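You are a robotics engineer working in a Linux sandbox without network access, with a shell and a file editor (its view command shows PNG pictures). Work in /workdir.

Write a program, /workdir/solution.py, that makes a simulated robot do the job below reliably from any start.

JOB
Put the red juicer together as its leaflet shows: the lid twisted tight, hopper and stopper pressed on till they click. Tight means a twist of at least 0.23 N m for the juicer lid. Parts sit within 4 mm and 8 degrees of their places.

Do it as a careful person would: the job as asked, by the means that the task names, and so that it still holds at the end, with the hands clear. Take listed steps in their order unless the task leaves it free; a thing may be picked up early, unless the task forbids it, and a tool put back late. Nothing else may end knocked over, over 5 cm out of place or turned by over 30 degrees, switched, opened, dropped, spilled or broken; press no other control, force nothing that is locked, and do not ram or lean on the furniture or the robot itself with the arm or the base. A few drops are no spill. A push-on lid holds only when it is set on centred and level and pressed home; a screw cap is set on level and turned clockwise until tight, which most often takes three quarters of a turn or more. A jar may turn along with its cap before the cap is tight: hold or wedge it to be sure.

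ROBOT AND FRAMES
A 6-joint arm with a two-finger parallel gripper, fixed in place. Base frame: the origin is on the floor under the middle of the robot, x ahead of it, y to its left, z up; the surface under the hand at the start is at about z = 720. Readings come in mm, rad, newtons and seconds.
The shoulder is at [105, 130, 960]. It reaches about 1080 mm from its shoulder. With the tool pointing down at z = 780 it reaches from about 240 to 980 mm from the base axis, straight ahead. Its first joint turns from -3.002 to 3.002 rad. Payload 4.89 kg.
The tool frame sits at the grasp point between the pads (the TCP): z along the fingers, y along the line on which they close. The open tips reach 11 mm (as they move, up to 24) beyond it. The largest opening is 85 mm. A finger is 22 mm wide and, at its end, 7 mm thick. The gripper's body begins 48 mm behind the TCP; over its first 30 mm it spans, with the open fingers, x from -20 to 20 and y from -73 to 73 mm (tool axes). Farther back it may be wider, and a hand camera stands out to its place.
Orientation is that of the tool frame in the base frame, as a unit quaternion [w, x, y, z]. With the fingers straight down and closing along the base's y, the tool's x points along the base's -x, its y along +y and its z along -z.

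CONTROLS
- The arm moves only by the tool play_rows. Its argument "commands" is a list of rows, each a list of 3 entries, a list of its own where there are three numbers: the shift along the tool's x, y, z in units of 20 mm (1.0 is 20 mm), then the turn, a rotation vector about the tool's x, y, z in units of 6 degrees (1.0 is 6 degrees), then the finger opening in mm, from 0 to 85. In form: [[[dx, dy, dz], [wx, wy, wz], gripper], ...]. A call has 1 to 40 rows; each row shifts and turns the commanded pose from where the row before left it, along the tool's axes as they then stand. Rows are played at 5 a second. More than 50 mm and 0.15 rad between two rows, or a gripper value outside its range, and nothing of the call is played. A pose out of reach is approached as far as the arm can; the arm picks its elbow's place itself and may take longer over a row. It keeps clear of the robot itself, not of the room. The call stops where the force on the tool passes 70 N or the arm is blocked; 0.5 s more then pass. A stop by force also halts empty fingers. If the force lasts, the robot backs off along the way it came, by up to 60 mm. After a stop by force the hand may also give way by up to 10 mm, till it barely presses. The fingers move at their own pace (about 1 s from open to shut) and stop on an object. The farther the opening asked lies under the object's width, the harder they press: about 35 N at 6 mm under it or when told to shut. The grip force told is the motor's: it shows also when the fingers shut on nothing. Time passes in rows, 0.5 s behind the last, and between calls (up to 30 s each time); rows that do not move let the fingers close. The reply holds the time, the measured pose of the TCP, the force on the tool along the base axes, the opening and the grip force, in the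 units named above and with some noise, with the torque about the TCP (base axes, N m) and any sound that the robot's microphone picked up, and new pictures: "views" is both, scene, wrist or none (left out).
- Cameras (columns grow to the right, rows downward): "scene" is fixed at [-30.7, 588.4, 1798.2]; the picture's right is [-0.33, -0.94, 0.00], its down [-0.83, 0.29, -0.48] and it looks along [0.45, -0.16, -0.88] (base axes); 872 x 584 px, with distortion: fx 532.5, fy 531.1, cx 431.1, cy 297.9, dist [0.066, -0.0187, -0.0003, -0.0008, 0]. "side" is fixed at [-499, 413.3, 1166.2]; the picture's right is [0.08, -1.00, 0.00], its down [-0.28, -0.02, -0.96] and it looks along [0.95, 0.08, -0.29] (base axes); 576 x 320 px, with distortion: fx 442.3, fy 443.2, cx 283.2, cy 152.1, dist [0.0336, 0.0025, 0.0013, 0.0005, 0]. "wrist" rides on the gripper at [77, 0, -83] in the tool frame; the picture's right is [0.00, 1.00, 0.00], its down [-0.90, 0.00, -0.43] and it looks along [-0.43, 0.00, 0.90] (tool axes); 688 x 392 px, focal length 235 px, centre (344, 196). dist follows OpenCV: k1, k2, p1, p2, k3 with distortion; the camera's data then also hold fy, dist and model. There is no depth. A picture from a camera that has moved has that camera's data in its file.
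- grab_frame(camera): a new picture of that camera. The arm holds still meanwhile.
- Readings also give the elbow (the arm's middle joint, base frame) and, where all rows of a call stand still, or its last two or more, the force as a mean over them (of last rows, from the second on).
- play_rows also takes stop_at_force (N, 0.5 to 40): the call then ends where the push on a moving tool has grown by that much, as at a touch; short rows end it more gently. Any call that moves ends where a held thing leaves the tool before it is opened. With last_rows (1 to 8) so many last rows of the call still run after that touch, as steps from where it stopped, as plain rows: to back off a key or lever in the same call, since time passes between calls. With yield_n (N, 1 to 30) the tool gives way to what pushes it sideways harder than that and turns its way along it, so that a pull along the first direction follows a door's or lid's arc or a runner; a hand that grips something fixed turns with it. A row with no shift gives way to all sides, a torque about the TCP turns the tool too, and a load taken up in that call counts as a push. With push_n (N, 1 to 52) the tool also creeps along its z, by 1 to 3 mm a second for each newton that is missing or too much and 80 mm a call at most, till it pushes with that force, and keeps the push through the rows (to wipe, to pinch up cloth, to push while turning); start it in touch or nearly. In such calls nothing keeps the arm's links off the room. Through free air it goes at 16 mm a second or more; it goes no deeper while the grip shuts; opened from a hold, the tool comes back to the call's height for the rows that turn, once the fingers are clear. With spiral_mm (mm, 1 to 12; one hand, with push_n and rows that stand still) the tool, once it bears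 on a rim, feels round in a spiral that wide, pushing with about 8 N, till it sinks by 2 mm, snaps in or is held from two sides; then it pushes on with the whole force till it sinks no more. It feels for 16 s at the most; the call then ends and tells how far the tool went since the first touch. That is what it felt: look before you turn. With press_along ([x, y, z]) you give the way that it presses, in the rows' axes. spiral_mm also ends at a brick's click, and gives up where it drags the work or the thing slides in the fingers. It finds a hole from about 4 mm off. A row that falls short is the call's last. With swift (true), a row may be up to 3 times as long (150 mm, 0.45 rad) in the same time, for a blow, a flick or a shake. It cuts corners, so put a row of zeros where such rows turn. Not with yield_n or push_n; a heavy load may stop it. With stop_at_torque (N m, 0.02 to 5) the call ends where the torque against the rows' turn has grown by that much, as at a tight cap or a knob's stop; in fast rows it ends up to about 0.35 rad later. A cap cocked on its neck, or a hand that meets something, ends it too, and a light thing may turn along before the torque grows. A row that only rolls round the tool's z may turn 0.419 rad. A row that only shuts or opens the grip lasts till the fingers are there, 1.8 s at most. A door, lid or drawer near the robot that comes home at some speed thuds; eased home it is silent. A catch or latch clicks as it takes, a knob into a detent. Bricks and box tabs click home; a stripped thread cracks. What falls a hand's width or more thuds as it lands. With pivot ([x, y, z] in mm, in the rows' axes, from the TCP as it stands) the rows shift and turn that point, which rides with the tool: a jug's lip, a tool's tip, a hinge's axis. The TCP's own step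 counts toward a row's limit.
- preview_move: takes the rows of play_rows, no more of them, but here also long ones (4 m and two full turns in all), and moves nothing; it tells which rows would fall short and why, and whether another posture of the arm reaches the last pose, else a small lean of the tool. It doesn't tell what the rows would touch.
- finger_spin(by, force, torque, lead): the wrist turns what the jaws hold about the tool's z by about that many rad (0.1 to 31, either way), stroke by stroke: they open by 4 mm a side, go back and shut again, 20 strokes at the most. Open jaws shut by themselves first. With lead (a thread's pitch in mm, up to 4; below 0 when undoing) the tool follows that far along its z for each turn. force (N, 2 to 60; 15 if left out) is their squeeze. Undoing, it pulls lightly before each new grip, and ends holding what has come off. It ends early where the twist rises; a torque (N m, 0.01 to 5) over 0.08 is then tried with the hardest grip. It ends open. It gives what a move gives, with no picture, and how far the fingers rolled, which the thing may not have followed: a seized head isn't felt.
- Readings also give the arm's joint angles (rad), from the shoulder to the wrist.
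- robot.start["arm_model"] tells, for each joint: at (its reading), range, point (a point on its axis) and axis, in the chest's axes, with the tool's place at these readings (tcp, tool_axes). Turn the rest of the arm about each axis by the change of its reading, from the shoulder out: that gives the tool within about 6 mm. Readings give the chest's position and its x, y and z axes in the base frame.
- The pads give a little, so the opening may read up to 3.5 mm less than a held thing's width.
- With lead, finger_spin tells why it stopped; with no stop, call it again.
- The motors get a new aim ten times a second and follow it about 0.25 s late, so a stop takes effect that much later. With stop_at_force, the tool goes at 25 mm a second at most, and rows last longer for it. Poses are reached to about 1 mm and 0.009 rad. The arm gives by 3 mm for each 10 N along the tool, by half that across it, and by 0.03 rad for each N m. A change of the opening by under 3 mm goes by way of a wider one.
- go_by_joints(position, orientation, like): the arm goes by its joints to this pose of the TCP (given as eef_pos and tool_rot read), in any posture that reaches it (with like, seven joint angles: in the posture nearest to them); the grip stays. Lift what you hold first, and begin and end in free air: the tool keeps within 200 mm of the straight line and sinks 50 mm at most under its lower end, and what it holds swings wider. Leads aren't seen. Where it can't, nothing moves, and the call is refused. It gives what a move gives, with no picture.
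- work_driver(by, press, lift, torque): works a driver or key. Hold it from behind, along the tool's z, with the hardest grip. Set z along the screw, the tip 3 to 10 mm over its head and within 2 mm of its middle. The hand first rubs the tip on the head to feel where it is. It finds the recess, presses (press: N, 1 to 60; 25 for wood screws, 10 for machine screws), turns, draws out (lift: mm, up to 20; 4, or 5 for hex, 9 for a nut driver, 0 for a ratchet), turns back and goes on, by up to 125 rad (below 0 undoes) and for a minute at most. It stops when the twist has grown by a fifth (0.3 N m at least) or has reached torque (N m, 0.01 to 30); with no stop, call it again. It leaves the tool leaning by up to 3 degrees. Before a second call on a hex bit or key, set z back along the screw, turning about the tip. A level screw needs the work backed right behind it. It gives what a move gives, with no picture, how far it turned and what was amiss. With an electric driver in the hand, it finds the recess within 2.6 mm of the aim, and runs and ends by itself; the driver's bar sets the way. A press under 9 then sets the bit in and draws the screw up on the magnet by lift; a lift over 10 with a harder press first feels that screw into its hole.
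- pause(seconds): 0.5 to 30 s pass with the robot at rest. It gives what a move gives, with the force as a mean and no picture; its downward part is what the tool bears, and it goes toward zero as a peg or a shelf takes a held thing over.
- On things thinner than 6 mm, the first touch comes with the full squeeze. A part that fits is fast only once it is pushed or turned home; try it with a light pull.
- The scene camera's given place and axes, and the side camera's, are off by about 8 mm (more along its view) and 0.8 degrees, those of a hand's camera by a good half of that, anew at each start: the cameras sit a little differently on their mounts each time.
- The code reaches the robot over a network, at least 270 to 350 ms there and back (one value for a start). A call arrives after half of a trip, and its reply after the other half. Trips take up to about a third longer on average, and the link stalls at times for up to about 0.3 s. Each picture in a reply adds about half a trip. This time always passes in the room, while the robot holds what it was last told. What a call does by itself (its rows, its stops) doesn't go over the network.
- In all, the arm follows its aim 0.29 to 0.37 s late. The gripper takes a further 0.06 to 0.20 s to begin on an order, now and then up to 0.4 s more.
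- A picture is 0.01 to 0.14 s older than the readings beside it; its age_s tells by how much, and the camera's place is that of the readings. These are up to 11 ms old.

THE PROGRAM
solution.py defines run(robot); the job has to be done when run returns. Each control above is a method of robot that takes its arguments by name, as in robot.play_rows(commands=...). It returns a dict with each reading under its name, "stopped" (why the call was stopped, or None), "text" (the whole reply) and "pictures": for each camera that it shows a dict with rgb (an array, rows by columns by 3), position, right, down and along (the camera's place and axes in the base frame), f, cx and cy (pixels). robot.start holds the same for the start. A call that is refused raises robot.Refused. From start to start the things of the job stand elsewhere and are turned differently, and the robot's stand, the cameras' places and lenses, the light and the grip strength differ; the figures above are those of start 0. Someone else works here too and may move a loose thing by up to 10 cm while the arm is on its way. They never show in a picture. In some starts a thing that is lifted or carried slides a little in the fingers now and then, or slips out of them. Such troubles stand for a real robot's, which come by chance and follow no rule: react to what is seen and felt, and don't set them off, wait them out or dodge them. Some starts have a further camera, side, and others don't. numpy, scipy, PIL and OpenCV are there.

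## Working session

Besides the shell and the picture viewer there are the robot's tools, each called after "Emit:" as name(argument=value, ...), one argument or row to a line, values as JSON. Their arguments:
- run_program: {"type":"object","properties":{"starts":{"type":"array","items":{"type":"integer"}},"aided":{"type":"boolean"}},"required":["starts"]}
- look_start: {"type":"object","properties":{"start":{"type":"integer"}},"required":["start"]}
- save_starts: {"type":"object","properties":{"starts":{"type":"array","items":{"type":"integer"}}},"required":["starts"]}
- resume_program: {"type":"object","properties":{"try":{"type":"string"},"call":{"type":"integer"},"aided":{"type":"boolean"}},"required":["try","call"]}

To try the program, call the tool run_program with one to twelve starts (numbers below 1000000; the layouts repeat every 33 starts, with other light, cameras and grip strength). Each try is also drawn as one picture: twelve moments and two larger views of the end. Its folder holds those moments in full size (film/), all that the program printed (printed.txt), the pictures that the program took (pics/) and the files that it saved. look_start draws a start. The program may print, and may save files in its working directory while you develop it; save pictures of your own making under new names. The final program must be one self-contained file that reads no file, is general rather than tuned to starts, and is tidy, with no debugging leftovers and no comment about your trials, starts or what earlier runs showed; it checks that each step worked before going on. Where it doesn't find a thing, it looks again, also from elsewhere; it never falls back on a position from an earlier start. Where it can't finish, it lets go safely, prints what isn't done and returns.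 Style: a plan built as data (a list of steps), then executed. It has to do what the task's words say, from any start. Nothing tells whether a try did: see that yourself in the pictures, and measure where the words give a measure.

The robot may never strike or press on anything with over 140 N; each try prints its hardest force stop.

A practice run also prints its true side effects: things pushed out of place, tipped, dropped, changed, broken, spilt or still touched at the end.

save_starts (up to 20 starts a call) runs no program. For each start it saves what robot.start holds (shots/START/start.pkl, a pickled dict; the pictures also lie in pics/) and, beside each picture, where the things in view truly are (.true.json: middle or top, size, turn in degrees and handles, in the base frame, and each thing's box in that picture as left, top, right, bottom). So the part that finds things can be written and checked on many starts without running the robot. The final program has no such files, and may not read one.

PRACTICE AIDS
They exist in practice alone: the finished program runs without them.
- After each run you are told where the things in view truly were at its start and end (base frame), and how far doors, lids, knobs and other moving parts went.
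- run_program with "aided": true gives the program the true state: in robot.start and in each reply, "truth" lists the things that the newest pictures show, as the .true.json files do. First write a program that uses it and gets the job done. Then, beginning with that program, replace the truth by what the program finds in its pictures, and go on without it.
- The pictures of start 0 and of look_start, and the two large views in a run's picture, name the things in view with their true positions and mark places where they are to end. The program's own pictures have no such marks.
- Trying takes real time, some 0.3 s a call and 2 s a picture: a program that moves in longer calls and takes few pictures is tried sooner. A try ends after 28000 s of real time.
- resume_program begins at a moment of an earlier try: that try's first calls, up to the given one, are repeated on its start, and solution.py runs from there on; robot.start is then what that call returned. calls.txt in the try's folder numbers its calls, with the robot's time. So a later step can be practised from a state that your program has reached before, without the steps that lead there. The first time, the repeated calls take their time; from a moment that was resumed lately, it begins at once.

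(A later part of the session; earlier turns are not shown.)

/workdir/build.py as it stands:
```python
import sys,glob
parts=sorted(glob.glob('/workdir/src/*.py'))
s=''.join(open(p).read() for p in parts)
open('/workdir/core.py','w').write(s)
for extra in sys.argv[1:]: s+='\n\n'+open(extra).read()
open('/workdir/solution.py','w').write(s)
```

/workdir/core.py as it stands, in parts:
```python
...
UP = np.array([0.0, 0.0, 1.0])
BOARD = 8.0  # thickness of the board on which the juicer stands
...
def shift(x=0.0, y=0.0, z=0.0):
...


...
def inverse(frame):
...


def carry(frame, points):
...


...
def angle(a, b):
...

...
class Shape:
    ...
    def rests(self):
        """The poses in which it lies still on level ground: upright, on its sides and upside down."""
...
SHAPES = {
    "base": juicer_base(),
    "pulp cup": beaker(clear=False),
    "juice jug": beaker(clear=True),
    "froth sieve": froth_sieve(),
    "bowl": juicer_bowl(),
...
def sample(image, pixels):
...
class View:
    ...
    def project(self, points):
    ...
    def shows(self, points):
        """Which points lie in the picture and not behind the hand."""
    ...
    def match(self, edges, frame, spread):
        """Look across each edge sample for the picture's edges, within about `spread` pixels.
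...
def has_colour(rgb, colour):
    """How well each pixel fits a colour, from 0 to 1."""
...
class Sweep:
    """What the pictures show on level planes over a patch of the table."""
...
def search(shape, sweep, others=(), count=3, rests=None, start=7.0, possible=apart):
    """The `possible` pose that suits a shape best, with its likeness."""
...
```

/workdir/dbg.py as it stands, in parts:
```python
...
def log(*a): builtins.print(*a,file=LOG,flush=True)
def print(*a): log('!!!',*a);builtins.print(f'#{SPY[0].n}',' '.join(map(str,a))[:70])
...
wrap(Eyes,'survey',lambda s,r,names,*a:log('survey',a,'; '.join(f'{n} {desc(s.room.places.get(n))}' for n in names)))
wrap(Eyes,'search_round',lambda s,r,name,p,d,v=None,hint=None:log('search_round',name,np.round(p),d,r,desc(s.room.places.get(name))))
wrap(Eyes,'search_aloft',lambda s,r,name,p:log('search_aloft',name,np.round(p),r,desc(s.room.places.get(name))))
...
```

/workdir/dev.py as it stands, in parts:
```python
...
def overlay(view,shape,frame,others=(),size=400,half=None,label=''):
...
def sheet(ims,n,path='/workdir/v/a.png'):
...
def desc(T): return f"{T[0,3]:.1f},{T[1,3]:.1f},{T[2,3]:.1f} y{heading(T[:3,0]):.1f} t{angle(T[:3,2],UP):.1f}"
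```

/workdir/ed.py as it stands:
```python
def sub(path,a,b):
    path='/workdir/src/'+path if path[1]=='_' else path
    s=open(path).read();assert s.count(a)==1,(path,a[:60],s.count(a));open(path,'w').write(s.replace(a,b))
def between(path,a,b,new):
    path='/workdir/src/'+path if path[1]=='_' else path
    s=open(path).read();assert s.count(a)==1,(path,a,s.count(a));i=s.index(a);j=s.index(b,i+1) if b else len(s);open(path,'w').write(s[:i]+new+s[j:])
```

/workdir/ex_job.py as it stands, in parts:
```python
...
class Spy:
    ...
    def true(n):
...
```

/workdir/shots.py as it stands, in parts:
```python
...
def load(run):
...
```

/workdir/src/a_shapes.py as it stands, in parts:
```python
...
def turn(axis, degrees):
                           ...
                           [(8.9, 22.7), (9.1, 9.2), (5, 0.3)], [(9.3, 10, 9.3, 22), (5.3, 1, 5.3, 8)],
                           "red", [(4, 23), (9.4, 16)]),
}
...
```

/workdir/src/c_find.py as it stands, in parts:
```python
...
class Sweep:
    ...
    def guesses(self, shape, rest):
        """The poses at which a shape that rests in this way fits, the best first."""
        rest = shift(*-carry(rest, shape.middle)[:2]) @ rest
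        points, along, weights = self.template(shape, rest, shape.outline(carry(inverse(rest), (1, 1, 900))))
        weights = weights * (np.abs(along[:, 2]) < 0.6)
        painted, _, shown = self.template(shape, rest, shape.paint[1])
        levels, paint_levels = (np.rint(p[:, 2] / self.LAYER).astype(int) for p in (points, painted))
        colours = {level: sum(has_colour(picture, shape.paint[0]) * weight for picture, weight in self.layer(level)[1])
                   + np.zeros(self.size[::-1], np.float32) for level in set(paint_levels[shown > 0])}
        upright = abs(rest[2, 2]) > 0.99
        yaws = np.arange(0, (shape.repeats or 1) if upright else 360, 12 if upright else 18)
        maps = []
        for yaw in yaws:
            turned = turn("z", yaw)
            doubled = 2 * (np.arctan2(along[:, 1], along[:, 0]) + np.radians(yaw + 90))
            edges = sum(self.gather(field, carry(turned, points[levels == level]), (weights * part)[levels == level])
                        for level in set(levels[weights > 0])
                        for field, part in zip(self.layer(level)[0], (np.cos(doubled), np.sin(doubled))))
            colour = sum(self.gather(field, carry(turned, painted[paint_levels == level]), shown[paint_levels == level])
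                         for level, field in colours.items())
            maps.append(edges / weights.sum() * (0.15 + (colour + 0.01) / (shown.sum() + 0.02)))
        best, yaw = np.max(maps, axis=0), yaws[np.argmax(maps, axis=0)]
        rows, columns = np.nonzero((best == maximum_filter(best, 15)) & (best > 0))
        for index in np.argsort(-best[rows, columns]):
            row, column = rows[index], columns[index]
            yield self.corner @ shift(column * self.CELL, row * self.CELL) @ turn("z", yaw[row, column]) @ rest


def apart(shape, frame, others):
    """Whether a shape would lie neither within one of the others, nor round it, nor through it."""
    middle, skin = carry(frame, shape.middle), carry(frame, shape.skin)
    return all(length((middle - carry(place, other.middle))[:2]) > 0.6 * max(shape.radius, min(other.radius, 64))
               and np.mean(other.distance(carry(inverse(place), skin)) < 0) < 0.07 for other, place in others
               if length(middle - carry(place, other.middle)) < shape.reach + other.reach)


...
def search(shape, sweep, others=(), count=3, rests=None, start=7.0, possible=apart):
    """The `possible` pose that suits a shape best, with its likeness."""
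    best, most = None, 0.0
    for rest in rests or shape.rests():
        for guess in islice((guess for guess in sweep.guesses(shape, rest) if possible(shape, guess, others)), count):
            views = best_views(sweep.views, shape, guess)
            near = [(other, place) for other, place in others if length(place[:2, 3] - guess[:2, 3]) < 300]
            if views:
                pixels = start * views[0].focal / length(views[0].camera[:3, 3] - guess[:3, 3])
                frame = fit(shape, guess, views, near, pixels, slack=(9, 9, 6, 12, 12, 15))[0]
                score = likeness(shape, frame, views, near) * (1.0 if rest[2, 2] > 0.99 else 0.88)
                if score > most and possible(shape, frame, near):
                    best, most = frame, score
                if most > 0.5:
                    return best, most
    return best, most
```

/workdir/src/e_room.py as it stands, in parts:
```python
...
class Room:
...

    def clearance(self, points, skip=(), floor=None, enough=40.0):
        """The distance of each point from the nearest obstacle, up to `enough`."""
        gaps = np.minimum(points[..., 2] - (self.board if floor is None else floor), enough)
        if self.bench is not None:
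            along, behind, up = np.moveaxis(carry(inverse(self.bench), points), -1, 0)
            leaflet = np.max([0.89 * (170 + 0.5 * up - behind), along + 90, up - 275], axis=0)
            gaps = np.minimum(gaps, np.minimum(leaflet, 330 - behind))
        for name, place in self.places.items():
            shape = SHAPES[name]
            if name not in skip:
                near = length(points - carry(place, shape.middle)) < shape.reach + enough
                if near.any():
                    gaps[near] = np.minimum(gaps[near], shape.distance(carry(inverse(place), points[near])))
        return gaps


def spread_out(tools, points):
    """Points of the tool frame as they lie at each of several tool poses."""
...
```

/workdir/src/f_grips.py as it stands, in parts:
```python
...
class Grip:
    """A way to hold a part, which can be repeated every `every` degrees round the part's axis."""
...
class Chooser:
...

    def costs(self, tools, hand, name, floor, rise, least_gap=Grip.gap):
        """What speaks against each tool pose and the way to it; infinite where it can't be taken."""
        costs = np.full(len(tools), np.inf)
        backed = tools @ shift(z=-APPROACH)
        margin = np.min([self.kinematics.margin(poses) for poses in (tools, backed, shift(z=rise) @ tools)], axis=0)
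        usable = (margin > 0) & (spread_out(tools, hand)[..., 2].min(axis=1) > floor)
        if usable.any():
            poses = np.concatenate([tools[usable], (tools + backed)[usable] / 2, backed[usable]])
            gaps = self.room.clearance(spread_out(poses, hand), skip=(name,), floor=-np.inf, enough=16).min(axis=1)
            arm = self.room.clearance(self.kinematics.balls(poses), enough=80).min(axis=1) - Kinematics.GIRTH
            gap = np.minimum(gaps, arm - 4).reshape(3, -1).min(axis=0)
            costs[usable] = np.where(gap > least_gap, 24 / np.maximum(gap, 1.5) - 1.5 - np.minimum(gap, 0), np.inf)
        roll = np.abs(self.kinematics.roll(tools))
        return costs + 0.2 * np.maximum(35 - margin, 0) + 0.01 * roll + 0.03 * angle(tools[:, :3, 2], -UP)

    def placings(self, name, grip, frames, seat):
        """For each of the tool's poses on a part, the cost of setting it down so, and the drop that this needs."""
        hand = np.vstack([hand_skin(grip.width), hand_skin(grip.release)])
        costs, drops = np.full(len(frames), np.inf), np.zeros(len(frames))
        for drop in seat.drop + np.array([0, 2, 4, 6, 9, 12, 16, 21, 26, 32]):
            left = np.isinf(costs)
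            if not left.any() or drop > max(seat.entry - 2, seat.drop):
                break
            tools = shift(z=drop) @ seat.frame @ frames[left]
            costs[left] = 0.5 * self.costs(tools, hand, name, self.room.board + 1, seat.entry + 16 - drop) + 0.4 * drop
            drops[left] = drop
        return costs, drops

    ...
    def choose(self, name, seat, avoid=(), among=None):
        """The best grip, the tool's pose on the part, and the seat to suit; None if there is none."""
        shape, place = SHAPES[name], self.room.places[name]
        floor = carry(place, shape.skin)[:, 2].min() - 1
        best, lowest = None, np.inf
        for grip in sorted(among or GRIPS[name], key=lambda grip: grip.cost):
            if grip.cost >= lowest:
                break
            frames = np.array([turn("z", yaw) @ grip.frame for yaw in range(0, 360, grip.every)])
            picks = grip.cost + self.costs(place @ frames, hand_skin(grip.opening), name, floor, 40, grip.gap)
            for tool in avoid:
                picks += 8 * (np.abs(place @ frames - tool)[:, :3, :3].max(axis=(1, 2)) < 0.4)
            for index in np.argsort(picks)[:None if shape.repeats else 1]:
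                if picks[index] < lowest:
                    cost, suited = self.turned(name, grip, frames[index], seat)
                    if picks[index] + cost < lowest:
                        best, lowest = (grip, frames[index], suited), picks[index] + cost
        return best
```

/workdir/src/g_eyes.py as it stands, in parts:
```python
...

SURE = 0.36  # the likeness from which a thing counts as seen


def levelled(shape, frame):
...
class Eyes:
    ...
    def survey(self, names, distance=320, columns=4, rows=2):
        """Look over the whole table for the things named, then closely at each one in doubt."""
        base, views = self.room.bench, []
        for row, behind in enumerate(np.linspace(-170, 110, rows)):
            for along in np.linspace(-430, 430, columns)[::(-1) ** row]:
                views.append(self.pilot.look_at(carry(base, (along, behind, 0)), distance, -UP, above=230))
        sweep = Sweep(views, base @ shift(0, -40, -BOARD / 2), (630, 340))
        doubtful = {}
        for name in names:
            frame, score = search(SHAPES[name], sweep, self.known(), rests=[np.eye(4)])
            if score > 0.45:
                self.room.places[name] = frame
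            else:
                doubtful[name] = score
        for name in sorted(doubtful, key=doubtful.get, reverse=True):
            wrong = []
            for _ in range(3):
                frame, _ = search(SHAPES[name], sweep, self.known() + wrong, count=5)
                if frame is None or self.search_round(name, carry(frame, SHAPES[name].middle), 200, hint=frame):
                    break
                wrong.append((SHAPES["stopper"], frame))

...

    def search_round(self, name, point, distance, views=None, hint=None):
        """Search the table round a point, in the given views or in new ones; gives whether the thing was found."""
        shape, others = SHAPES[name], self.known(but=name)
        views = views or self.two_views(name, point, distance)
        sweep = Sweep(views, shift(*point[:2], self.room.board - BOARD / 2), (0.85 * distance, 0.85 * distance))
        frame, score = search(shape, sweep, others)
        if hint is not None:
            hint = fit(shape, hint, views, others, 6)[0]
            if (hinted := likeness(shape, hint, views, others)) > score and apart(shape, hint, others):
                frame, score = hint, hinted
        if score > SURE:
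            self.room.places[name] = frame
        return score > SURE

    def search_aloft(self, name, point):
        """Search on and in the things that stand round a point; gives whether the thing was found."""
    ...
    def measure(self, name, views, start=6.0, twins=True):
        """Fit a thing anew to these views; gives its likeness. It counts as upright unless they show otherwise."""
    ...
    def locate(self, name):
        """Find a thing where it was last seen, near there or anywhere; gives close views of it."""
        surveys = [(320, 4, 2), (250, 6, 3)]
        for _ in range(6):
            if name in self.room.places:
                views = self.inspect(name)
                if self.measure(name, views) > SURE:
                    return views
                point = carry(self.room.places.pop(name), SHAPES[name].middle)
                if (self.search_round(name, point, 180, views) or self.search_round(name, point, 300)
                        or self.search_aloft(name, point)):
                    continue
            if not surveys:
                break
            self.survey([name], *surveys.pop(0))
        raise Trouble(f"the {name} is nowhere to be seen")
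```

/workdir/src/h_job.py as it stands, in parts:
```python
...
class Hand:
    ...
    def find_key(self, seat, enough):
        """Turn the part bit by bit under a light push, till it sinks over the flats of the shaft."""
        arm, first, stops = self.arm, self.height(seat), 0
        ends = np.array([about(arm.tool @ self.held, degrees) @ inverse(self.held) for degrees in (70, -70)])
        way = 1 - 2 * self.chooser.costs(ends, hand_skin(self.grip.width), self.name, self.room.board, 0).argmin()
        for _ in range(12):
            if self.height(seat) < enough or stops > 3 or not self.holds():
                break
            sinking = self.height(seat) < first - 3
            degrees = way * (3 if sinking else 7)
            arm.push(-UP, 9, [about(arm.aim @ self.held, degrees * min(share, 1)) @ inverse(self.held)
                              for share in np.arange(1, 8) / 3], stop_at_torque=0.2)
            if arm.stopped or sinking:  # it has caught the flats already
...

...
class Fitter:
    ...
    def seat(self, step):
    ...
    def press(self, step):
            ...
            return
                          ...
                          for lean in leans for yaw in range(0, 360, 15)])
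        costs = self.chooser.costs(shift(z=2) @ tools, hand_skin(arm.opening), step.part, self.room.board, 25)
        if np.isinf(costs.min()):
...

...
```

```bash
cd /workdir; sed -n 17,45p runs/016_start67/log.txt | cut -c1-230; echo ...; grep -n -v '^  #' runs/016_start67/log.txt | awk -F: '$1>330' | cut -c1-200 | sed -n 1,80p
```

```text
survey () pulp cup 799.6,292.3,727.5 y44 t0.7; juice jug 614.6,200.8,728.2 y11 t8.0; froth sieve 384.7,419.9,725.1 y51 t8.0; bowl 344.9,839.9,727.3 y-44 t0.1; hub seal 700.3,591.3,727.0 y-45 t1.0; wiper frame 91.6,803.3,726.6 y-45
===== pulp cup
  #16 play12P  [523.5,728.9,808.4]F[0.8,0.1,0.0] w85.1
  #17 play22P  [544.8,740.7,777.4]F[0.8,-0.6,0.1] w85.1
measure stopper 525.5,733.3,727.3 y-45 t0.0 0.58
!!! aside stopper
pick stopper w18.6 pitch0 roll4
  #18 play5P  [524.3,735.1,813.9]F[-0.9,1.1,0.1] w32.8
measure stopper 525.5,733.2,727.2 y-45 t0.0 0.6
  #19 play1 stop6 [523.7,732.4,775.3]F[0.6,1.2,-0.2] w32.8
  #20 play2P stop6 [525.9,733.0,765.3]F[-0.5,0.4,0.4] w32.8
  #21 play4  [525.8,733.1,765.5]F[0.2,0.6,0.3] w18.2
  #22 play3P  [525.5,732.6,801.8]F[0.3,-0.8,-0.7] w18.2
inhand [0.1,-0.1,0.2]r[0.5,0.1,-0.2] at 525.5,732.5,763.6 y-45 t0.6 0.52
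  #23 play25P  [548.9,310.2,783.6]F[-0.5,-0.2,-0.3] w18.2
inhand [0.1,-0.2,0.4]r[0.0,0.1,-0.2] at 548.9,309.6,745.6 y0 t0.7 0.5
lower 548.9,308.9,728.1 y0 t0.0 drop 0.0
  #24 play2 stop6 [547.4,309.3,771.6]F[-0.7,0.0,-0.3] w18.2
  #25 play2 stop6 [548.6,309.1,770.7]F[0.1,0.2,-0.8] w18.2
  #26 play2P stop5 [549.9,309.0,765.6]F[-0.6,1.3,-0.5] w18.2 stopped in row 2: FORCE
inhand [0.2,-0.4,0.4]r[-0.4,0.1,-0.2] at 550.0,308.4,727.7 y0 t0.7 0.43
lowered [1.1,-0.5,-0.4]r[-0.7,0.2,0.2]
  #27 play3  [549.9,309.0,765.6]F[0.2,-0.6,-0.5] w27.3
  #28 play1 stop12 [548.9,309.8,808.9]F[-0.1,0.1,0.4] w27.3
  #29 play12P  [802.4,291.7,853.0]F[-0.3,-1.0,0.1] w84.7
  #30 play15P  [798.1,291.6,855.1]F[-0.7,0.8,0.6] w84.7
measure pulp cup 800.6,292.5,727.9 y43 t0.0 0.7
pick pulp cup w58 pitch0 roll-31
  #31 play9P  [800.2,292.2,861.0]F[1.0,-0.1,0.3] w77.9
...
331:inhand [-1.0,0.8,1.0]r[1.8,1.1,0.0] at 945.6,367.7,762.1 y-45 t11.8 0.61
333:inhand [-0.9,0.9,0.3]r[1.5,1.2,0.1] at 536.8,576.1,1020.2 y-45 t0.8 0.68
334:lower 536.6,577.9,990.0 y-45 t0.0 drop 0.0
339:inhand [-0.9,0.9,0.3]r[1.4,1.3,0.1] at 536.5,578.3,989.4 y-45 t0.2 0.7
340:lowered [-0.3,0.2,-0.5]r[0.1,0.2,-0.1]
345:measure hopper 536.3,578.0,989.8 y-45 t0.0 0.73
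346:SITS hopper True [-0.3 -0.2 -0.2] tilt 0.0 yaw -0.1 click True
347:SITS hopper True [-0.3 -0.2 -0.2] tilt 0.0 yaw -0.1 click True
348:===== pusher
351:measure pusher 437.3,283.1,720.7 y-45 t0.0 0.55
352:pick pusher w26 pitch0 roll6
354:measure pusher 437.3,283.0,720.3 y-45 t0.0 0.57
359:inhand [0.8,0.2,-0.4]r[-0.4,-0.2,-0.1] at 438.6,285.6,752.4 y-45 t0.5 0.71
361:inhand [0.8,0.0,-0.3]r[-0.5,-0.1,-0.1] at 540.4,577.1,1024.2 y-45 t0.4 0.65
362:lower 536.3,578.0,958.8 y-45 t0.0 drop 0.0
368:inhand [0.6,-0.4,-0.5]r[-0.9,0.1,-0.1] at 536.5,577.6,957.7 y-45 t0.6 0.61
369:lowered [0.4,-0.2,-1.1]r[-0.6,-0.0,0.3]
374:measure pusher 535.9,577.8,959.3 y-45 t0.0 0.61
375:SITS pusher True [-0.2 -0.4  0.5] tilt 0.0 yaw 0.3 click False
376:SITS pusher True [-0.2 -0.4  0.5] tilt 0.0 yaw 0.3 click False
377:===== stopper
380:measure stopper 550.0,308.4,727.7 y0 t0.7 0.34
381:search_round stopper [550. 309. 739.] 180 False None
384:search_round stopper [550. 309. 739.] 300 False None
385:search_aloft stopper [550. 309. 739.] False None
396:search_round stopper [602. 268. 732.] 200 False None
399:search_round stopper [458. 888. 735.] 200 False None
402:search_round stopper [ 402. 1014.  731.] 200 False None
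403:survey (320, 4, 2) stopper None
424:search_round stopper [602. 269. 733.] 200 False None
427:search_round stopper [460. 888. 738.] 200 False None
430:search_round stopper [ 321. 1014.  731.] 200 False None
431:survey (250, 6, 3) stopper None
432:!!! the stopper is nowhere to be seen
434:===== stopper
445:search_round stopper [601. 269. 734.] 200 True 600.6,269.0,722.6 y0 t3.6
446:survey (320, 4, 2) stopper 600.6,269.0,722.6 y0 t3.6
449:measure stopper 600.6,269.0,722.6 y0 t3.6 0.31
450:search_round stopper [601. 268. 734.] 180 False None
453:search_round stopper [601. 268. 734.] 300 True 601.8,269.4,721.4 y-0 t5.6
456:measure stopper 601.8,269.4,721.4 y-0 t5.6 0.28
457:search_round stopper [601. 269. 733.] 180 False None
460:search_round stopper [601. 269. 733.] 300 False None
461:search_aloft stopper [601. 269. 733.] False None
482:search_round stopper [603. 268. 733.] 200 False None
485:search_round stopper [458. 889. 730.] 200 False None
488:search_round stopper [ 331. 1018.  737.] 200 False None
489:survey (250, 6, 3) stopper None
490:!!! the stopper is nowhere to be seen
492:===== stopper
503:search_round stopper [602. 269. 733.] 200 True 600.4,269.0,723.1 y0 t3.2
504:survey (320, 4, 2) stopper 600.4,269.0,723.1 y0 t3.2
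507:measure stopper 600.4,269.0,723.1 y0 t3.2 0.29
508:search_round stopper [601. 269. 735.] 180 False None
511:search_round stopper [601. 269. 735.] 300 False None
512:search_aloft stopper [601. 269. 735.] False None
533:search_round stopper [603. 267. 733.] 200 True 600.4,268.9,722.2 y0 t3.2
534:survey (250, 6, 3) stopper 600.4,268.9,722.2 y0 t3.2
537:measure stopper 600.4,268.9,722.2 y0 t3.2 0.29
538:search_round stopper [601. 269. 734.] 180 False None
541:search_round stopper [601. 269. 734.] 300 True 600.3,268.0,722.4 y-0 t2.7
544:measure stopper 600.3,268.0,722.4 y-0 t2.7 0.28
545:search_round stopper [601. 268. 734.] 180 False None
548:search_round stopper [601. 268. 734.] 300 False None
549:search_aloft stopper [601. 268. 734.] False None
550:!!! the stopper is nowhere to be seen
552:===== stopper
563:search_round stopper [601. 268. 733.] 200 True 600.6,269.0,722.8 y0 t2.8
564:survey (320, 4, 2) stopper 600.6,269.0,722.8 y0 t2.8
567:measure stopper 600.6,269.0,722.8 y0 t2.8 0.3
568:search_round stopper [601. 269. 734.] 180 False None
571:search_round stopper [601. 269. 734.] 300 True 601.0,268.8,722.5 y-0 t2.5
574:measure stopper 601.0,268.8,722.5 y-0 t2.5 0.31
575:search_round stopper [601. 268. 734.] 180 False None
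578:search_round stopper [601. 268. 734.] 300 True 600.3,268.6,722.3 y0 t3.2
581:measure stopper 600.3,268.6,722.3 y0 t3.2 0.33
582:search_round stopper [601. 268. 734.] 180 False None
585:search_round stopper [601. 268. 734.] 300 False None
586:search_aloft stopper [601. 268. 734.] False None
607:search_round stopper [603. 267. 734.] 200 False None
```

```bash
cd /workdir; grep -l 'hardest press' runs/016*/log.txt; grep -h 'leant\|blocked' runs/016*/log.txt | cut -c1-200 | head; grep -n -B12 -A14 'fingers missed the hub seal' runs/016_start86/log.txt | cut -c1-200
```

```text
151-SITS bowl True [ 0.2 -0.4 -0.1] tilt 0.0 yaw 0.4 click False
152-===== hub seal
153-  #92 play14P  [613.3,270.1,783.2]F[-0.2,0.2,1.0] w85.5
154-  #93 play14P  [630.9,254.3,781.8]F[-0.3,-0.1,0.6] w85.5
155-measure hub seal 615.9,254.4,721.0 y-45 t0.0 0.64
156-pick hub seal w37.4 pitch0 roll-3
157-  #94 play2P  [615.7,254.7,796.5]F[0.0,0.1,-0.4] w51.5
158-measure hub seal 615.8,254.5,720.8 y-45 t0.0 0.66
159-  #95 play1 stop6 [615.4,255.6,758.5]F[0.3,-0.3,-0.5] w51.5
160-  #96 play2P stop6 [615.9,254.3,749.9]F[0.2,0.5,0.6] w51.5
161-  #97 play4  [617.1,251.8,753.2]F[0.0,-6.4,8.7]T[-0.2,-0.01,-0.03] w0.2
162-  #98 play3  [617.0,251.8,753.2]F[1.2,0.8,0.3] w51.5
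163:!!! the fingers missed the hub seal
164-  #99 play1 stop12 [615.4,252.9,794.7]F[-0.5,0.7,-0.1] w51.5
165-===== hub seal
166-  #100 play2P  [630.6,254.6,782.0]F[0.0,0.3,1.1] w85.1
167-  #101 play14P  [612.4,270.2,782.0]F[0.2,0.1,-0.3] w85.1
168-measure hub seal 616.1,256.7,720.4 y-45 t0.0 0.63
169-pick hub seal w37.4 pitch0 roll27
170-  #102 play18P  [616.3,257.1,795.9]F[-0.2,-1.0,0.7] w51.4
171-measure hub seal 616.1,256.7,720.5 y-45 t0.0 0.66
172-  #103 play1 stop6 [615.6,257.0,756.2]F[0.2,-0.2,-0.3] w51.4
173-  #104 play2P stop6 [617.4,255.9,749.9]F[0.2,-1.2,-0.5] w51.4
174-  #105 play4  [616.4,255.9,753.1]F[-3.5,-0.7,11.3] w0.2
175-  #106 play3  [616.4,256.0,753.3]F[-0.4,-0.3,-0.4] w51.4
176:!!! the fingers missed the hub seal
177-  #107 play1 stop12 [616.2,255.9,794.5]F[-0.6,0.4,0.4] w51.4
178-===== hub seal
179-  #108 play2P  [627.8,249.2,780.1]F[0.0,-0.4,1.1] w85.3
180-  #109 play14P  [621.2,271.0,782.2]F[-0.2,0.3,-0.7] w85.3
181-measure hub seal 615.6,256.6,720.4 y-45 t0.0 0.63
182-pick hub seal w37.4 pitch0 roll-33
183-  #110 play7P  [614.3,256.7,796.1]F[0.4,0.1,-0.1] w51.2
184-measure hub seal 615.5,256.5,720.4 y-45 t0.0 0.65
185-  #111 play1 stop6 [615.7,256.0,756.9]F[0.0,0.2,-0.4] w51.2
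186-  #112 play2P stop6 [616.0,256.3,749.3]F[-1.0,-0.2,0.2] w51.2
187-  #113 play4  [615.9,256.3,749.6]F[-0.2,-1.1,0.9] w37.3
188-  #114 play3P  [615.9,257.0,785.0]F[1.1,0.0,-0.8] w37.3
189-inhand [-0.1,-0.1,-0.4]r[0.2,-0.1,-0.4] at 615.8,257.2,756.2 y-45 t0.5 0.6
190-  #115 play19P  [676.9,505.3,922.2]F[0.1,0.6,-0.4] w37.3
```

```bash
cd /workdir; cat dev.py | head -60; sed -n 377,396p runs/016_start67/log.txt | cut -c1-150; ls runs/016_start67/pics | wc -l
```

```text
from core import *
import pickle
def overlay(view,shape,frame,others=(),size=400,half=None,label=''):
    e=view.edges(shape,frame,others)
    c=view.project(carry(frame,shape.middle)[None])[0]
    d=length(view.camera[:3,3]-carry(frame,shape.middle))
    half=half or max(22,1.25*shape.reach/d*235); k=size/2/half
    M=np.array([[k,0,size/2-k*c[0]],[0,k,size/2-k*c[1]]])
    im=cv2.warpAffine(view.rgb[...,::-1],M,(size,size),flags=cv2.INTER_CUBIC); im=(255*(im/255)**.75).astype(np.uint8)
    if len(e)>4:
        w=view.match(e,frame,.9)[3]
        for p,x in zip(view.project(carry(frame,e[:,:3])),w):
            q=M@[*p,1]; cv2.circle(im,(int(q[0]*8),int(q[1]*8)),9,(0,255,0) if x>.35 else (255,0,255),-1,cv2.LINE_AA,3)
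    cv2.putText(im,label,(2,14),0,.5,(0,0,0),3);cv2.putText(im,label,(2,14),0,.5,(0,255,255),1)
    return im
def sheet(ims,n,path='/workdir/v/a.png'):
    ims=list(ims)
    while len(ims)%n: ims.append(ims[0]*0)
    cv2.imwrite(path,np.vstack([np.hstack(ims[i:i+n]) for i in range(0,len(ims),n)]))
def desc(T): return f"{T[0,3]:.1f},{T[1,3]:.1f},{T[2,3]:.1f} y{heading(T[:3,0]):.1f} t{angle(T[:3,2],UP):.1f}"
===== stopper
  #225 play19P  [548.9,330.3,778.1]F[-0.1,-0.6,0.2] w85.0
  #226 play14P  [570.1,303.8,778.3]F[-0.6,-0.2,0.3] w85.0
measure stopper 550.0,308.4,727.7 y0 t0.7 0.34
search_round stopper [550. 309. 739.] 180 False None
  #227 play5P  [502.0,317.8,916.7]F[-0.2,1.2,0.5] w85.0
  #228 play15P  [568.7,351.9,917.8]F[0.9,-0.4,1.1] w85.0
search_round stopper [550. 309. 739.] 300 False None
search_aloft stopper [550. 309. 739.] False None
  #229 play21P  [89.2,730.9,956.2]F[-0.2,0.8,-0.3] w85.0
  #230 play8P  [285.9,540.2,958.1]F[-0.9,0.1,-0.2] w85.0
  #231 play8P  [481.5,347.1,962.1]F[0.4,-0.7,-0.2] w85.0
  #232 play8P  [679.7,167.7,952.1]F[-0.3,0.0,0.2] w85.0
  #233 play8P  [881.5,358.0,957.3]F[-0.3,-0.1,0.5] w85.0
  #234 play8P  [709.1,580.5,958.4]F[0.3,-0.5,-0.8] w85.0
  #235 play17P  [479.7,735.2,961.3]F[0.6,-0.9,-0.6] w85.0
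  #236 play9P  [282.7,934.8,959.5]F[0.3,0.2,0.5] w85.0
  #237 play33P  [601.5,273.2,858.2]F[0.6,-0.5,0.0] w85.0
  #238 play17P  [596.2,268.0,857.9]F[0.7,-0.2,0.1] w85.0
search_round stopper [602. 268. 732.] 200 False None
844
```

```bash
cd /workdir; cat > t22.py <<'EOF'
import shots,sys
from dev import *
S,ALL,view,mount,places=shots.load('016_start67')
ims=[]
for n in (225,226,227,237,238):
    ims.append(overlay(view(n),SHAPES['stopper'],shift(601,268.5,722.5),size=300,label=str(n),half=45))
S,ALL,view,mount,places=shots.load('016_start86')
for n in (93,94,96,104,112):
    ims.append(overlay(view(n),SHAPES['hub seal'],shift(616,255,720.5),size=300,label=str(n),half=110))
sheet(ims,5)
EOF
python3 t22.py
```

```text
(no output)
```

View /workdir/v/a.png

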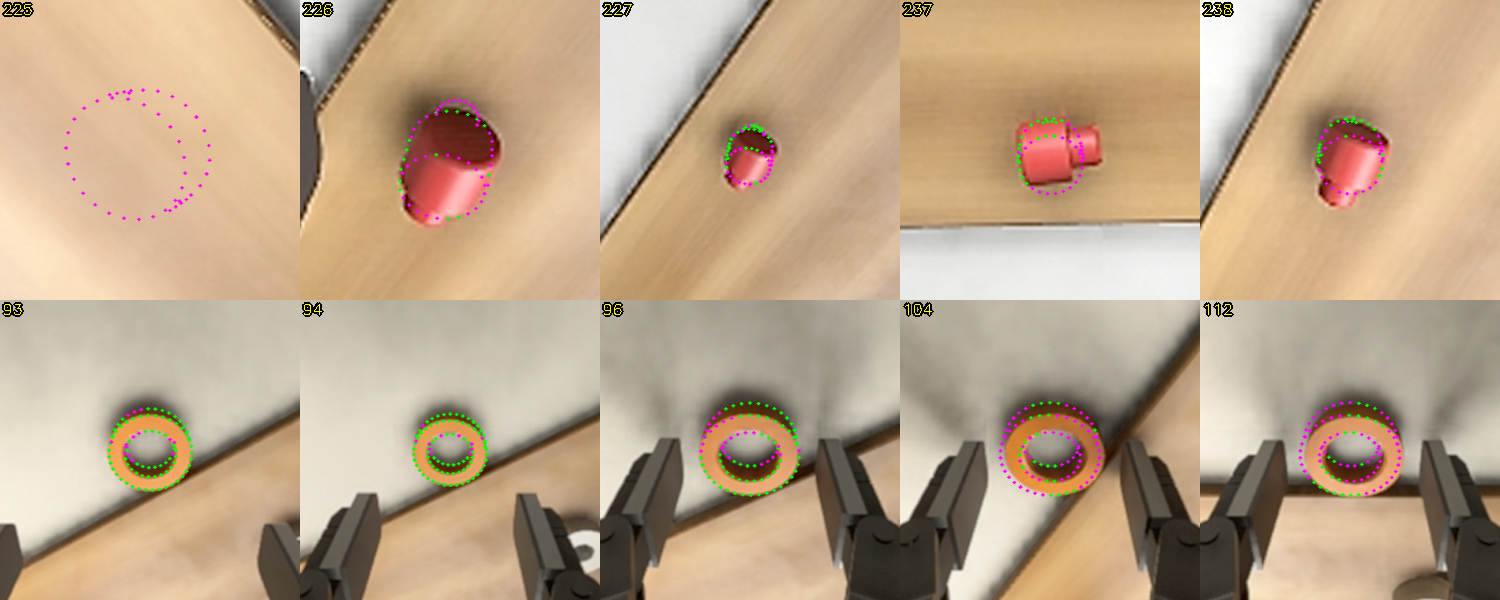

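```bash
cd /workdir; python3 - <<'EOF'
import json,glob,numpy as np
seen=set()
for s in range(40):
    for f in glob.glob(f'shots/{s}/pics/*scene.true.json'):
        T=json.load(open(f));T=T['things'] if isinstance(T,dict) and 'things' in T else T
        d={t['name']:t for t in T}
        if 'oak board' in d and 'juicer base' in d:
            b,j=d['oak board'],d['juicer base'];k=[x for x in b if x.startswith('turn')][0]
            m=[x for x in b if x.startswith('mid')][0]
            a=np.radians(b[k]);D=np.array(b[m][:2])-j[m][:2]
            seen.add((round(D@[np.cos(a),np.sin(a)]),round(D@[-np.sin(a),np.cos(a)]),tuple(b['size']),b[k]-j[k]))
print(seen)
EOF
cat > t23.py <<'EOF'
import shots,sys
from dev import *
S,ALL,view,mount,places=shots.load('016_start67')
sh=SHAPES['stopper'];print([desc(r) for r in sh.rests()])
ims=[]
for ns,d in (((227,228),300),((237,238),200),((225,226),180)):
    vs=[view(n) for n in ns];sw=Sweep(vs,shift(602,268,724),(.85*d,.85*d))
    for r in sh.rests():
        f,s=search(sh,sw,rests=[r]);print(ns,desc(r),f is not None and desc(f),round(s,2))
        if f is not None and 10<angle(r[:3,2],UP)<170: ims+= [overlay(v,sh,f,size=250,half=35,label=f'{v.n} {s:.2f}') for v in vs]
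sheet(ims,6)
for n in range(28,60):
    if n in ALL:
        v=view(n);p=np.array([[550,309,740.],[603,267,737.]])
        if v.shows(p).all(): print(n,[round(float(has_colour(sample(v.rgb,v.project(p)[None]),'red')[0,i]),2) for i in (0,1)])
EOF
python3 t23.py
```

```text
['0.0,0.0,0.0 y0.0 t0.0', '0.0,0.0,4.8 y0.0 t66.2', '0.0,0.0,9.2 y0.0 t90.0', '0.0,0.0,23.0 y180.0 t180.0']
(227, 228) 0.0,0.0,0.0 y0.0 t0.0 600.8,268.6,722.2 y-0.0 t2.8 0.35
(227, 228) 0.0,0.0,4.8 y0.0 t66.2 594.1,257.7,724.8 y53.8 t60.9 0.28
(227, 228) 0.0,0.0,9.2 y0.0 t90.0 612.3,280.3,733.1 y-128.3 t85.5 0.23
(227, 228) 0.0,0.0,23.0 y180.0 t180.0 598.7,270.2,747.8 y-179.2 t166.3 0.28
(237, 238) 0.0,0.0,0.0 y0.0 t0.0 600.3,268.5,722.5 y0.0 t3.1 0.33
(237, 238) 0.0,0.0,4.8 y0.0 t66.2 591.2,259.8,727.6 y36.3 t62.8 0.21
(237, 238) 0.0,0.0,9.2 y0.0 t90.0 611.9,280.6,732.5 y-127.6 t84.0 0.24
(237, 238) 0.0,0.0,23.0 y180.0 t180.0 598.8,270.0,746.7 y-180.0 t174.8 0.21
(225, 226) 0.0,0.0,0.0 y0.0 t0.0 549.9,308.1,726.4 y0.0 t4.0 0.33
(225, 226) 0.0,0.0,4.8 y0.0 t66.2 528.7,294.8,725.0 y35.9 t63.8 0.07
(225, 226) 0.0,0.0,9.2 y0.0 t90.0 548.6,303.2,727.4 y90.8 t71.9 0.09
(225, 226) 0.0,0.0,23.0 y180.0 t180.0 549.7,312.7,751.6 y180.0 t175.7 0.18
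29 [1.0, 0.0]
45 [1.0, 0.0]
46 [1.0, 0.0]
47 [1.0, 0.0]
49 [1.0, 0.0]
51 [1.0, 0.0]Traceback (most recent call last):
  File "<stdin>", line 8, in <module>
IndexError: list index out of range
```

View /workdir/v/a.png

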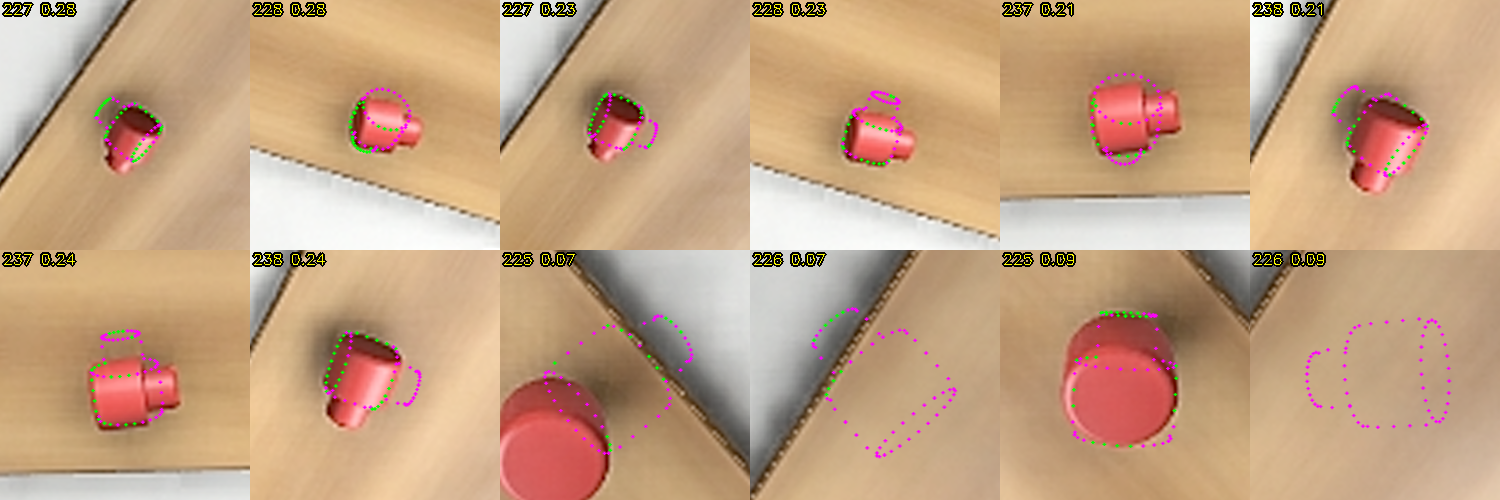

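```bash
cd /workdir; python3 - <<'EOF'
import json,glob
f=sorted(glob.glob('shots/20/pics/*scene.true.json'))[0]
T=json.load(open(f));print(type(T),str(T)[:600])
EOF
cat > t24.py <<'EOF'
"""regression of search_round on logged cases"""
import shots,sys,re,glob,time
from dev import *
cases=[]
for path in sorted(glob.glob('runs/01[2-9]_*/log.txt')):
    run=path.split('/')[1];pics=[];L=open(path).read().split('\n');seen=set()
    for l in L:
        m=re.match(r'  #(\d+) play\d+P',l)
        if m: pics.append(int(m[1]))
        m=re.match(r'search_round (.*) \[(.*)\] (\d+) (True|False) (.*)',l)
        if m:
            p=np.array(m[2].split(),float);t=float(m[5].split(' t')[1]) if m[4]=='True' else -1
            special=run=='016_start67' and m[1]=='stopper' and abs(p[0]-601)<4 and len(seen)<8
            if (t>25 and (m[1],round(t/20)) not in seen) or special:
                seen.add((m[1],round(t/20)) if not special else len(seen));cases.append((run,m[1],p,int(m[3]),pics[-2:],m[5]))
k=int(sys.argv[1]);last=None
for run,name,p,d,ns,old in cases[k::2]:
    if run!=last: S,ALL,view,mount,places=shots.load(run);last=run
    prev=[x for x in S if x[1]<=ns[-1]] or S[:1];x=prev[-1];others=[(SHAPES[k],q) for k,q in x[4]+[(x[2],x[3])] if k!=name]
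    vs=[view(n) for n in ns];t=time.time()
    f,s=search(SHAPES[name],Sweep(vs,shift(*p[:2],724),(.85*d,.85*d)),others)
    print(run,name,d,ns,'|',old,'|',f is not None and desc(f),round(s,2),f'{time.time()-t:.0f}s',flush=True)
EOF
(OMP_NUM_THREADS=1 python3 t24.py 0 > /tmp/a0 & OMP_NUM_THREADS=1 python3 t24.py 1 > /tmp/a1; wait); sort /tmp/a0 /tmp/a1 | tee /tmp/old.txt
```

```text
<class 'dict'> {'time_s': 0.0, 'things': [{'name': 'juice jug', 'centre': [878.0, 250.0, 772.0], 'size': [84.0, 58.0, 88.0], 'yaw': 138.0, 'tilt': 0, 'foot_top_z': [728.0, 816.0], 'box': [536, 187, 578, 244]}, {'name': 'pulp cup', 'centre': [885.0, 511.0, 770.0], 'size': [84.0, 58.0, 88.0], 'yaw': -85.0, 'tilt': 8, 'foot_top_z': [720.0, 820.0], 'box': [412, 201, 458, 256]}, {'name': 'froth sieve', 'centre': [750.0, 241.0, 739.0], 'size': [84.0, 58.0, 22.0], 'yaw': -46.0, 'tilt': 0, 'foot_top_z': [728.0, 750.0], 'box': [559, 243, 603, 278]}, {'name': 'juicer bowl', 'centre': [506.0, 771.0, 762.0], 'size': [22
012_start10 juice jug 320 [60, 61] | 685.0,334.4,824.4 y180 t168.5 | 684.9,334.4,824.4 y179.4 t168.5 0.63 5s
012_start11 pusher 200 [16, 17] | 743.0,523.6,742.8 y50 t85.0 | 743.0,523.6,742.8 y53.9 t85.0 0.5 1s
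012_start2 pusher 200 [18, 19] | 669.2,575.0,735.3 y36 t84.9 | 669.2,575.0,735.3 y36.0 t85.0 0.48 1s
012_start23 pusher 200 [16, 17] | 691.0,640.5,736.0 y41 t85.8 | 691.0,640.4,735.9 y54.5 t85.6 0.45 1s
012_start25 pusher 200 [24, 25] | 261.9,486.9,727.4 y-162 t85.9 | 261.8,486.9,727.5 y-162.0 t85.8 0.45 1s
012_start5 pusher 200 [22, 23] | 451.9,366.0,733.6 y-144 t85.9 | 451.8,366.0,733.6 y-144.3 t85.9 0.47 1s
014_start11 pusher 200 [16, 17] | 743.4,523.9,737.5 y50 t86.1 | 743.4,523.9,737.5 y54.9 t86.1 0.51 1s
014_start23 pusher 200 [16, 17] | 690.9,639.9,737.0 y40 t84.5 | 690.9,639.9,737.0 y36.6 t84.4 0.44 1s
014_start25 pusher 200 [16, 17] | 261.6,486.6,738.2 y-162 t85.8 | 261.6,486.6,738.2 y-162.0 t85.8 0.45 1s
014_start32 pusher 200 [18, 19] | 748.3,644.5,738.2 y45 t86.1 | 748.3,644.5,738.2 y55.1 t86.1 0.48 1s
014_start5 pusher 200 [18, 19] | 451.6,366.1,737.7 y-144 t86.0 | 451.6,366.1,737.7 y-144.5 t86.0 0.51 1s
015_start53 pusher 200 [16, 17] | 358.7,507.4,738.2 y159 t86.4 | 358.6,507.4,738.5 y-124.8 t86.4 0.52 1s
015_start59 pulp cup 320 [27, 28] | 525.5,311.1,776.9 y143 t90.1 | 525.5,311.1,776.8 y143.0 t90.0 0.62 3s
015_start65 pusher 200 [16, 17] | 748.5,644.7,737.4 y10 t85.6 | 748.5,644.7,737.4 y35.6 t85.6 0.51 1s
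016_start67 stopper 180 [278, 279] | None | 601.3,267.6,719.3 y0.4 t10.3 0.28 1s
016_start67 stopper 180 [282, 283] | None | 603.0,266.5,720.6 y0.4 t9.3 0.26 1s
016_start67 stopper 200 [237, 238] | None | 600.3,268.5,722.5 y0.0 t3.1 0.33 1s
016_start67 stopper 200 [261, 262] | None | 601.6,267.9,721.7 y0.1 t5.2 0.29 1s
016_start67 stopper 200 [276, 277] | 600.6,269.0,722.6 y0 t3.6 | 600.6,269.0,722.8 y0.0 t3.5 0.36 1s
016_start67 stopper 200 [304, 305] | None | 600.1,268.5,722.6 y0.0 t3.0 0.33 1s
016_start67 stopper 300 [280, 281] | 601.8,269.4,721.4 y-0 t5.6 | 600.7,269.4,722.6 y-0.0 t4.5 0.36 2s
016_start67 stopper 300 [284, 285] | None | 600.4,263.9,720.3 y-0.0 t9.9 0.3 2s
016_start68 pusher 200 [16, 17] | 671.3,575.2,735.7 y30 t81.5 | 671.3,575.3,736.2 y36.0 t81.3 0.37 1s
016_start71 hopper 320 [194, 195] | 843.1,380.9,750.5 y90 t60.5 | 843.1,380.9,750.5 y90.0 t60.5 0.55 3s
016_start71 pusher 200 [16, 17] | 452.7,364.9,737.3 y-134 t86.5 | 452.7,365.0,737.5 y-144.8 t86.7 0.42 1s
016_start86 pusher 200 [16, 17] | 358.9,507.9,737.4 y-136 t86.5 | 358.8,507.9,737.9 y-124.5 t86.6 0.49 1s
016_start98 pusher 200 [18, 19] | 747.7,644.1,739.3 y45 t87.4 | 747.7,644.1,739.6 y32.6 t87.3 0.51 1s
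```

```bash
cd /workdir; python3 - <<'EOF'
import json,glob,numpy as np
seen=set()
for s in range(40):
    for f in glob.glob(f'shots/{s}/pics/*.true.json'):
        d={t['name']:t for t in json.load(open(f))['things']}
        if 'oak board' in d and 'juicer base' in d:
            b,j=d['oak board'],d['juicer base']
            a=np.radians(b['yaw']);D=np.array(b['centre'][:2])-j['centre'][:2]
            seen.add((round(D@[np.cos(a),np.sin(a)]),round(D@[-np.sin(a),np.cos(a)]),tuple(b['size']),b['yaw']-j['yaw']))
print(seen)
EOF
cat > /tmp/e2.py <<'EOF'
from ed import *
between('c_find.py','        best, yaw = np.max(maps','def apart','''        maps = np.array(maps)
        peaks = (maps == maximum_filter(maps, (99 if upright else 5, 15, 15), mode="wrap")) & (maps > 0)
        for index, row, column in np.argwhere(peaks)[np.argsort(-maps[peaks])]:
            yield self.corner @ shift(column * self.CELL, row * self.CELL) @ turn("z", yaws[index]) @ rest


''')
sub('c_find.py','''        for guess in islice((guess for guess in sweep.guesses(shape, rest) if possible(shape, guess, others)), count):
''','''        guesses = (guess for guess in sweep.guesses(shape, rest) if possible(shape, guess, others))
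        for guess in islice(guesses, count if abs(rest[2, 2]) > 0.99 else 2 * count):
''')
sub('a_shapes.py','"red", [(4, 23), (9.4, 16)]','"red", [(4, 23), (9.4, 16), (5.4, 3)]')
EOF
PYTHONPATH=. python3 /tmp/e2.py; python3 build.py dbg.py
(OMP_NUM_THREADS=1 python3 t24.py 0 > /tmp/a0 & OMP_NUM_THREADS=1 python3 t24.py 1 > /tmp/a1; wait); sort /tmp/a0 /tmp/a1 | cut -d'|' -f1,3
```

```text
{(-10, -35, (980.0, 334.0, 8.0), 0.0), (-10, -34, (980.0, 334.0, 8.0), 0.0), (-11, -35, (980.0, 334.0, 8.0), 0.0)}
012_start10 juice jug 320 [60, 61] | 684.9,334.4,824.4 y179.4 t168.5 0.63 6s
012_start11 pusher 200 [16, 17] | 743.0,523.6,742.8 y53.9 t85.0 0.5 1s
012_start2 pusher 200 [18, 19] | 669.2,575.0,735.3 y36.0 t85.0 0.48 1s
012_start23 pusher 200 [16, 17] | 691.0,640.4,735.9 y54.5 t85.6 0.45 1s
012_start25 pusher 200 [24, 25] | 261.8,486.9,727.5 y-162.0 t85.8 0.45 1s
012_start5 pusher 200 [22, 23] | 451.8,366.0,733.6 y-144.3 t85.9 0.47 1s
014_start11 pusher 200 [16, 17] | 743.4,523.9,737.5 y54.9 t86.1 0.51 1s
014_start23 pusher 200 [16, 17] | 690.9,639.9,737.0 y36.6 t84.4 0.44 1s
014_start25 pusher 200 [16, 17] | 261.6,486.6,738.2 y-162.0 t85.8 0.45 1s
014_start32 pusher 200 [18, 19] | 748.3,644.5,738.2 y55.1 t86.1 0.48 1s
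014_start5 pusher 200 [18, 19] | 451.6,366.1,737.7 y-144.5 t86.0 0.51 1s
015_start53 pusher 200 [16, 17] | 358.6,507.4,738.5 y-124.8 t86.4 0.52 1s
015_start59 pulp cup 320 [27, 28] | 525.5,311.1,776.8 y143.0 t90.0 0.62 3s
015_start65 pusher 200 [16, 17] | 748.5,644.7,737.4 y35.6 t85.6 0.51 1s
016_start67 stopper 180 [278, 279] | 613.6,259.7,737.9 y-36.9 t90.9 0.47 1s
016_start67 stopper 180 [282, 283] | 613.6,259.7,737.5 y-37.0 t90.2 0.48 1s
016_start67 stopper 200 [237, 238] | 612.8,259.4,737.9 y-46.7 t90.5 0.41 1s
016_start67 stopper 200 [261, 262] | 612.9,259.8,737.7 y143.1 t89.9 0.42 1s
016_start67 stopper 200 [276, 277] | 612.8,259.2,737.3 y-46.8 t91.1 0.43 1s
016_start67 stopper 200 [304, 305] | 612.7,259.5,737.8 y-46.4 t90.6 0.44 1s
016_start67 stopper 300 [280, 281] | 600.7,269.4,722.6 y-0.0 t4.5 0.36 2s
016_start67 stopper 300 [284, 285] | 613.7,259.7,736.7 y-36.1 t90.7 0.41 2s
016_start68 pusher 200 [16, 17] | 671.3,575.3,736.2 y36.0 t81.3 0.37 1s
016_start71 hopper 320 [194, 195] | 843.1,380.9,750.5 y90.0 t60.5 0.55 3s
016_start71 pusher 200 [16, 17] | 452.7,365.0,737.5 y-144.8 t86.7 0.42 1s
016_start86 pusher 200 [16, 17] | 358.8,507.9,737.9 y-124.5 t86.6 0.49 1s
016_start98 pusher 200 [18, 19] | 747.7,644.1,739.6 y32.6 t87.3 0.51 1s
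```

```bash
cd /workdir; cat > /tmp/e3.py <<'EOF'
from ed import *
sub('e_room.py','''    def clearance(self, points''','''    def ground(self, points):
        """The height of the board under each point, or beside it that of the table."""
        along, behind, _ = np.moveaxis(carry(inverse(self.bench), points), -1, 0)
        return self.board - BOARD * ((np.abs(along + 10) > 493) | (np.abs(behind + 35) > 170))

    def clearance(self, points''')
sub('f_grips.py','def costs(self, tools, hand, name, floor, rise, least_gap=Grip.gap):','def costs(self, tools, hand, name, rise, least_gap=Grip.gap):')
sub('f_grips.py','''        usable = (margin > 0) & (spread_out(tools, hand)[..., 2].min(axis=1) > floor)
''','''        points = spread_out(tools, hand)
        usable = (margin > 0) & np.all(points[..., 2] > self.room.ground(points) + 2, axis=1)
''')
sub('f_grips.py','hand, name, self.room.board + 1, seat.entry','hand, name, seat.entry')
sub('f_grips.py','''        floor = carry(place, shape.skin)[:, 2].min() - 1
''','')
sub('f_grips.py','name, floor, 40, grip.gap)','name, 40, grip.gap)')
sub('h_job.py','self.name, self.room.board, 0).argmin()','self.name, 0).argmin()')
sub('h_job.py','step.part, self.room.board, 25)','step.part, 25)')
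sub('g_eyes.py','''SURE = 0.36  # the likeness from which a thing counts as seen
''','''SURE = 0.36   # the likeness from which a thing counts as seen
PLAIN = 0.45  # and from which no other pose is tried
''')
sub('g_eyes.py','''            if score > 0.45:
                self.room.places[name] = frame
            else:''','''            if score > PLAIN:
                self.room.places[name] = frame
            else:''')
sub('g_eyes.py','views=None, hint=None):','views=None, hint=None, least=SURE):')
sub('g_eyes.py','''                frame, score = hint, hinted
        if score > SURE:
            self.room.places[name] = frame
        return score > SURE''','''                frame, score = hint, hinted
        if score > least:
            self.room.places[name] = frame
        return score > least''')
between('g_eyes.py','''                if self.measure(name, views) > SURE:''','''            if not surveys:''','''                score = self.measure(name, views)
                point = carry(self.room.places[name], SHAPES[name].middle)
                if score < PLAIN and self.search_round(name, point, 180, views, least=max(SURE, score + 0.06)):
                    continue
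                if score > SURE:
                    return views
                del self.room.places[name]
                if self.search_round(name, point, 300) or self.search_aloft(name, point):
                    continue
''')
sub('dbg.py',"lambda s,r,name,p,d,v=None,hint=None:","lambda s,r,name,p,d,v=None,hint=None,least=0:")
EOF
PYTHONPATH=. python3 /tmp/e3.py; python3 build.py dbg.py; grep -n 'costs(' src/*.py; python3 t21.py
grep -h '^measure' runs/01[456]_*/log.txt | awk '{n=$2; if ($3 !~ /^[0-9]/) n=$2" "$3; s=$NF; if (s>0.36 && s<0.45) c[n]++; t[n]++} END {for (k in t) print k, c[k]+0, t[k]}'
```

```text
src/f_grips.py:83:    def costs(self, tools, hand, name, rise, least_gap=Grip.gap):
src/f_grips.py:108:            costs[left] = 0.5 * self.costs(tools, hand, name, seat.entry + 16 - drop) + 0.4 * drop
src/f_grips.py:133:            picks = grip.cost + self.costs(place @ frames, hand_skin(grip.opening), name, 40, grip.gap)
src/h_job.py:117:        way = 1 - 2 * self.chooser.costs(ends, hand_skin(self.grip.width), self.name, 0).argmin()
src/h_job.py:337:        costs = self.chooser.costs(shift(z=2) @ tools, hand_skin(arm.opening), step.part, 25)
755.7,581.5,727.3 y-17.8 t0.0 [  2.79246401 107.82221203  -0.88323893]
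8.690747737884521
14.879999999999999 -1.0 29.6 31.18418013685537 108.34715577516393 5.591431731966168 535.4,393.8,728.1 y45.0 t0.0 0.0
3.0
pulp cup 0 111
hub seal 0 119
hopper 0 100
strainer 0 105
lid 0 136
auger 0 114
stopper 1 118
juice jug 0 104
froth sieve 2 99
pusher 0 124
wiper frame 1 99
bowl 1 104
```

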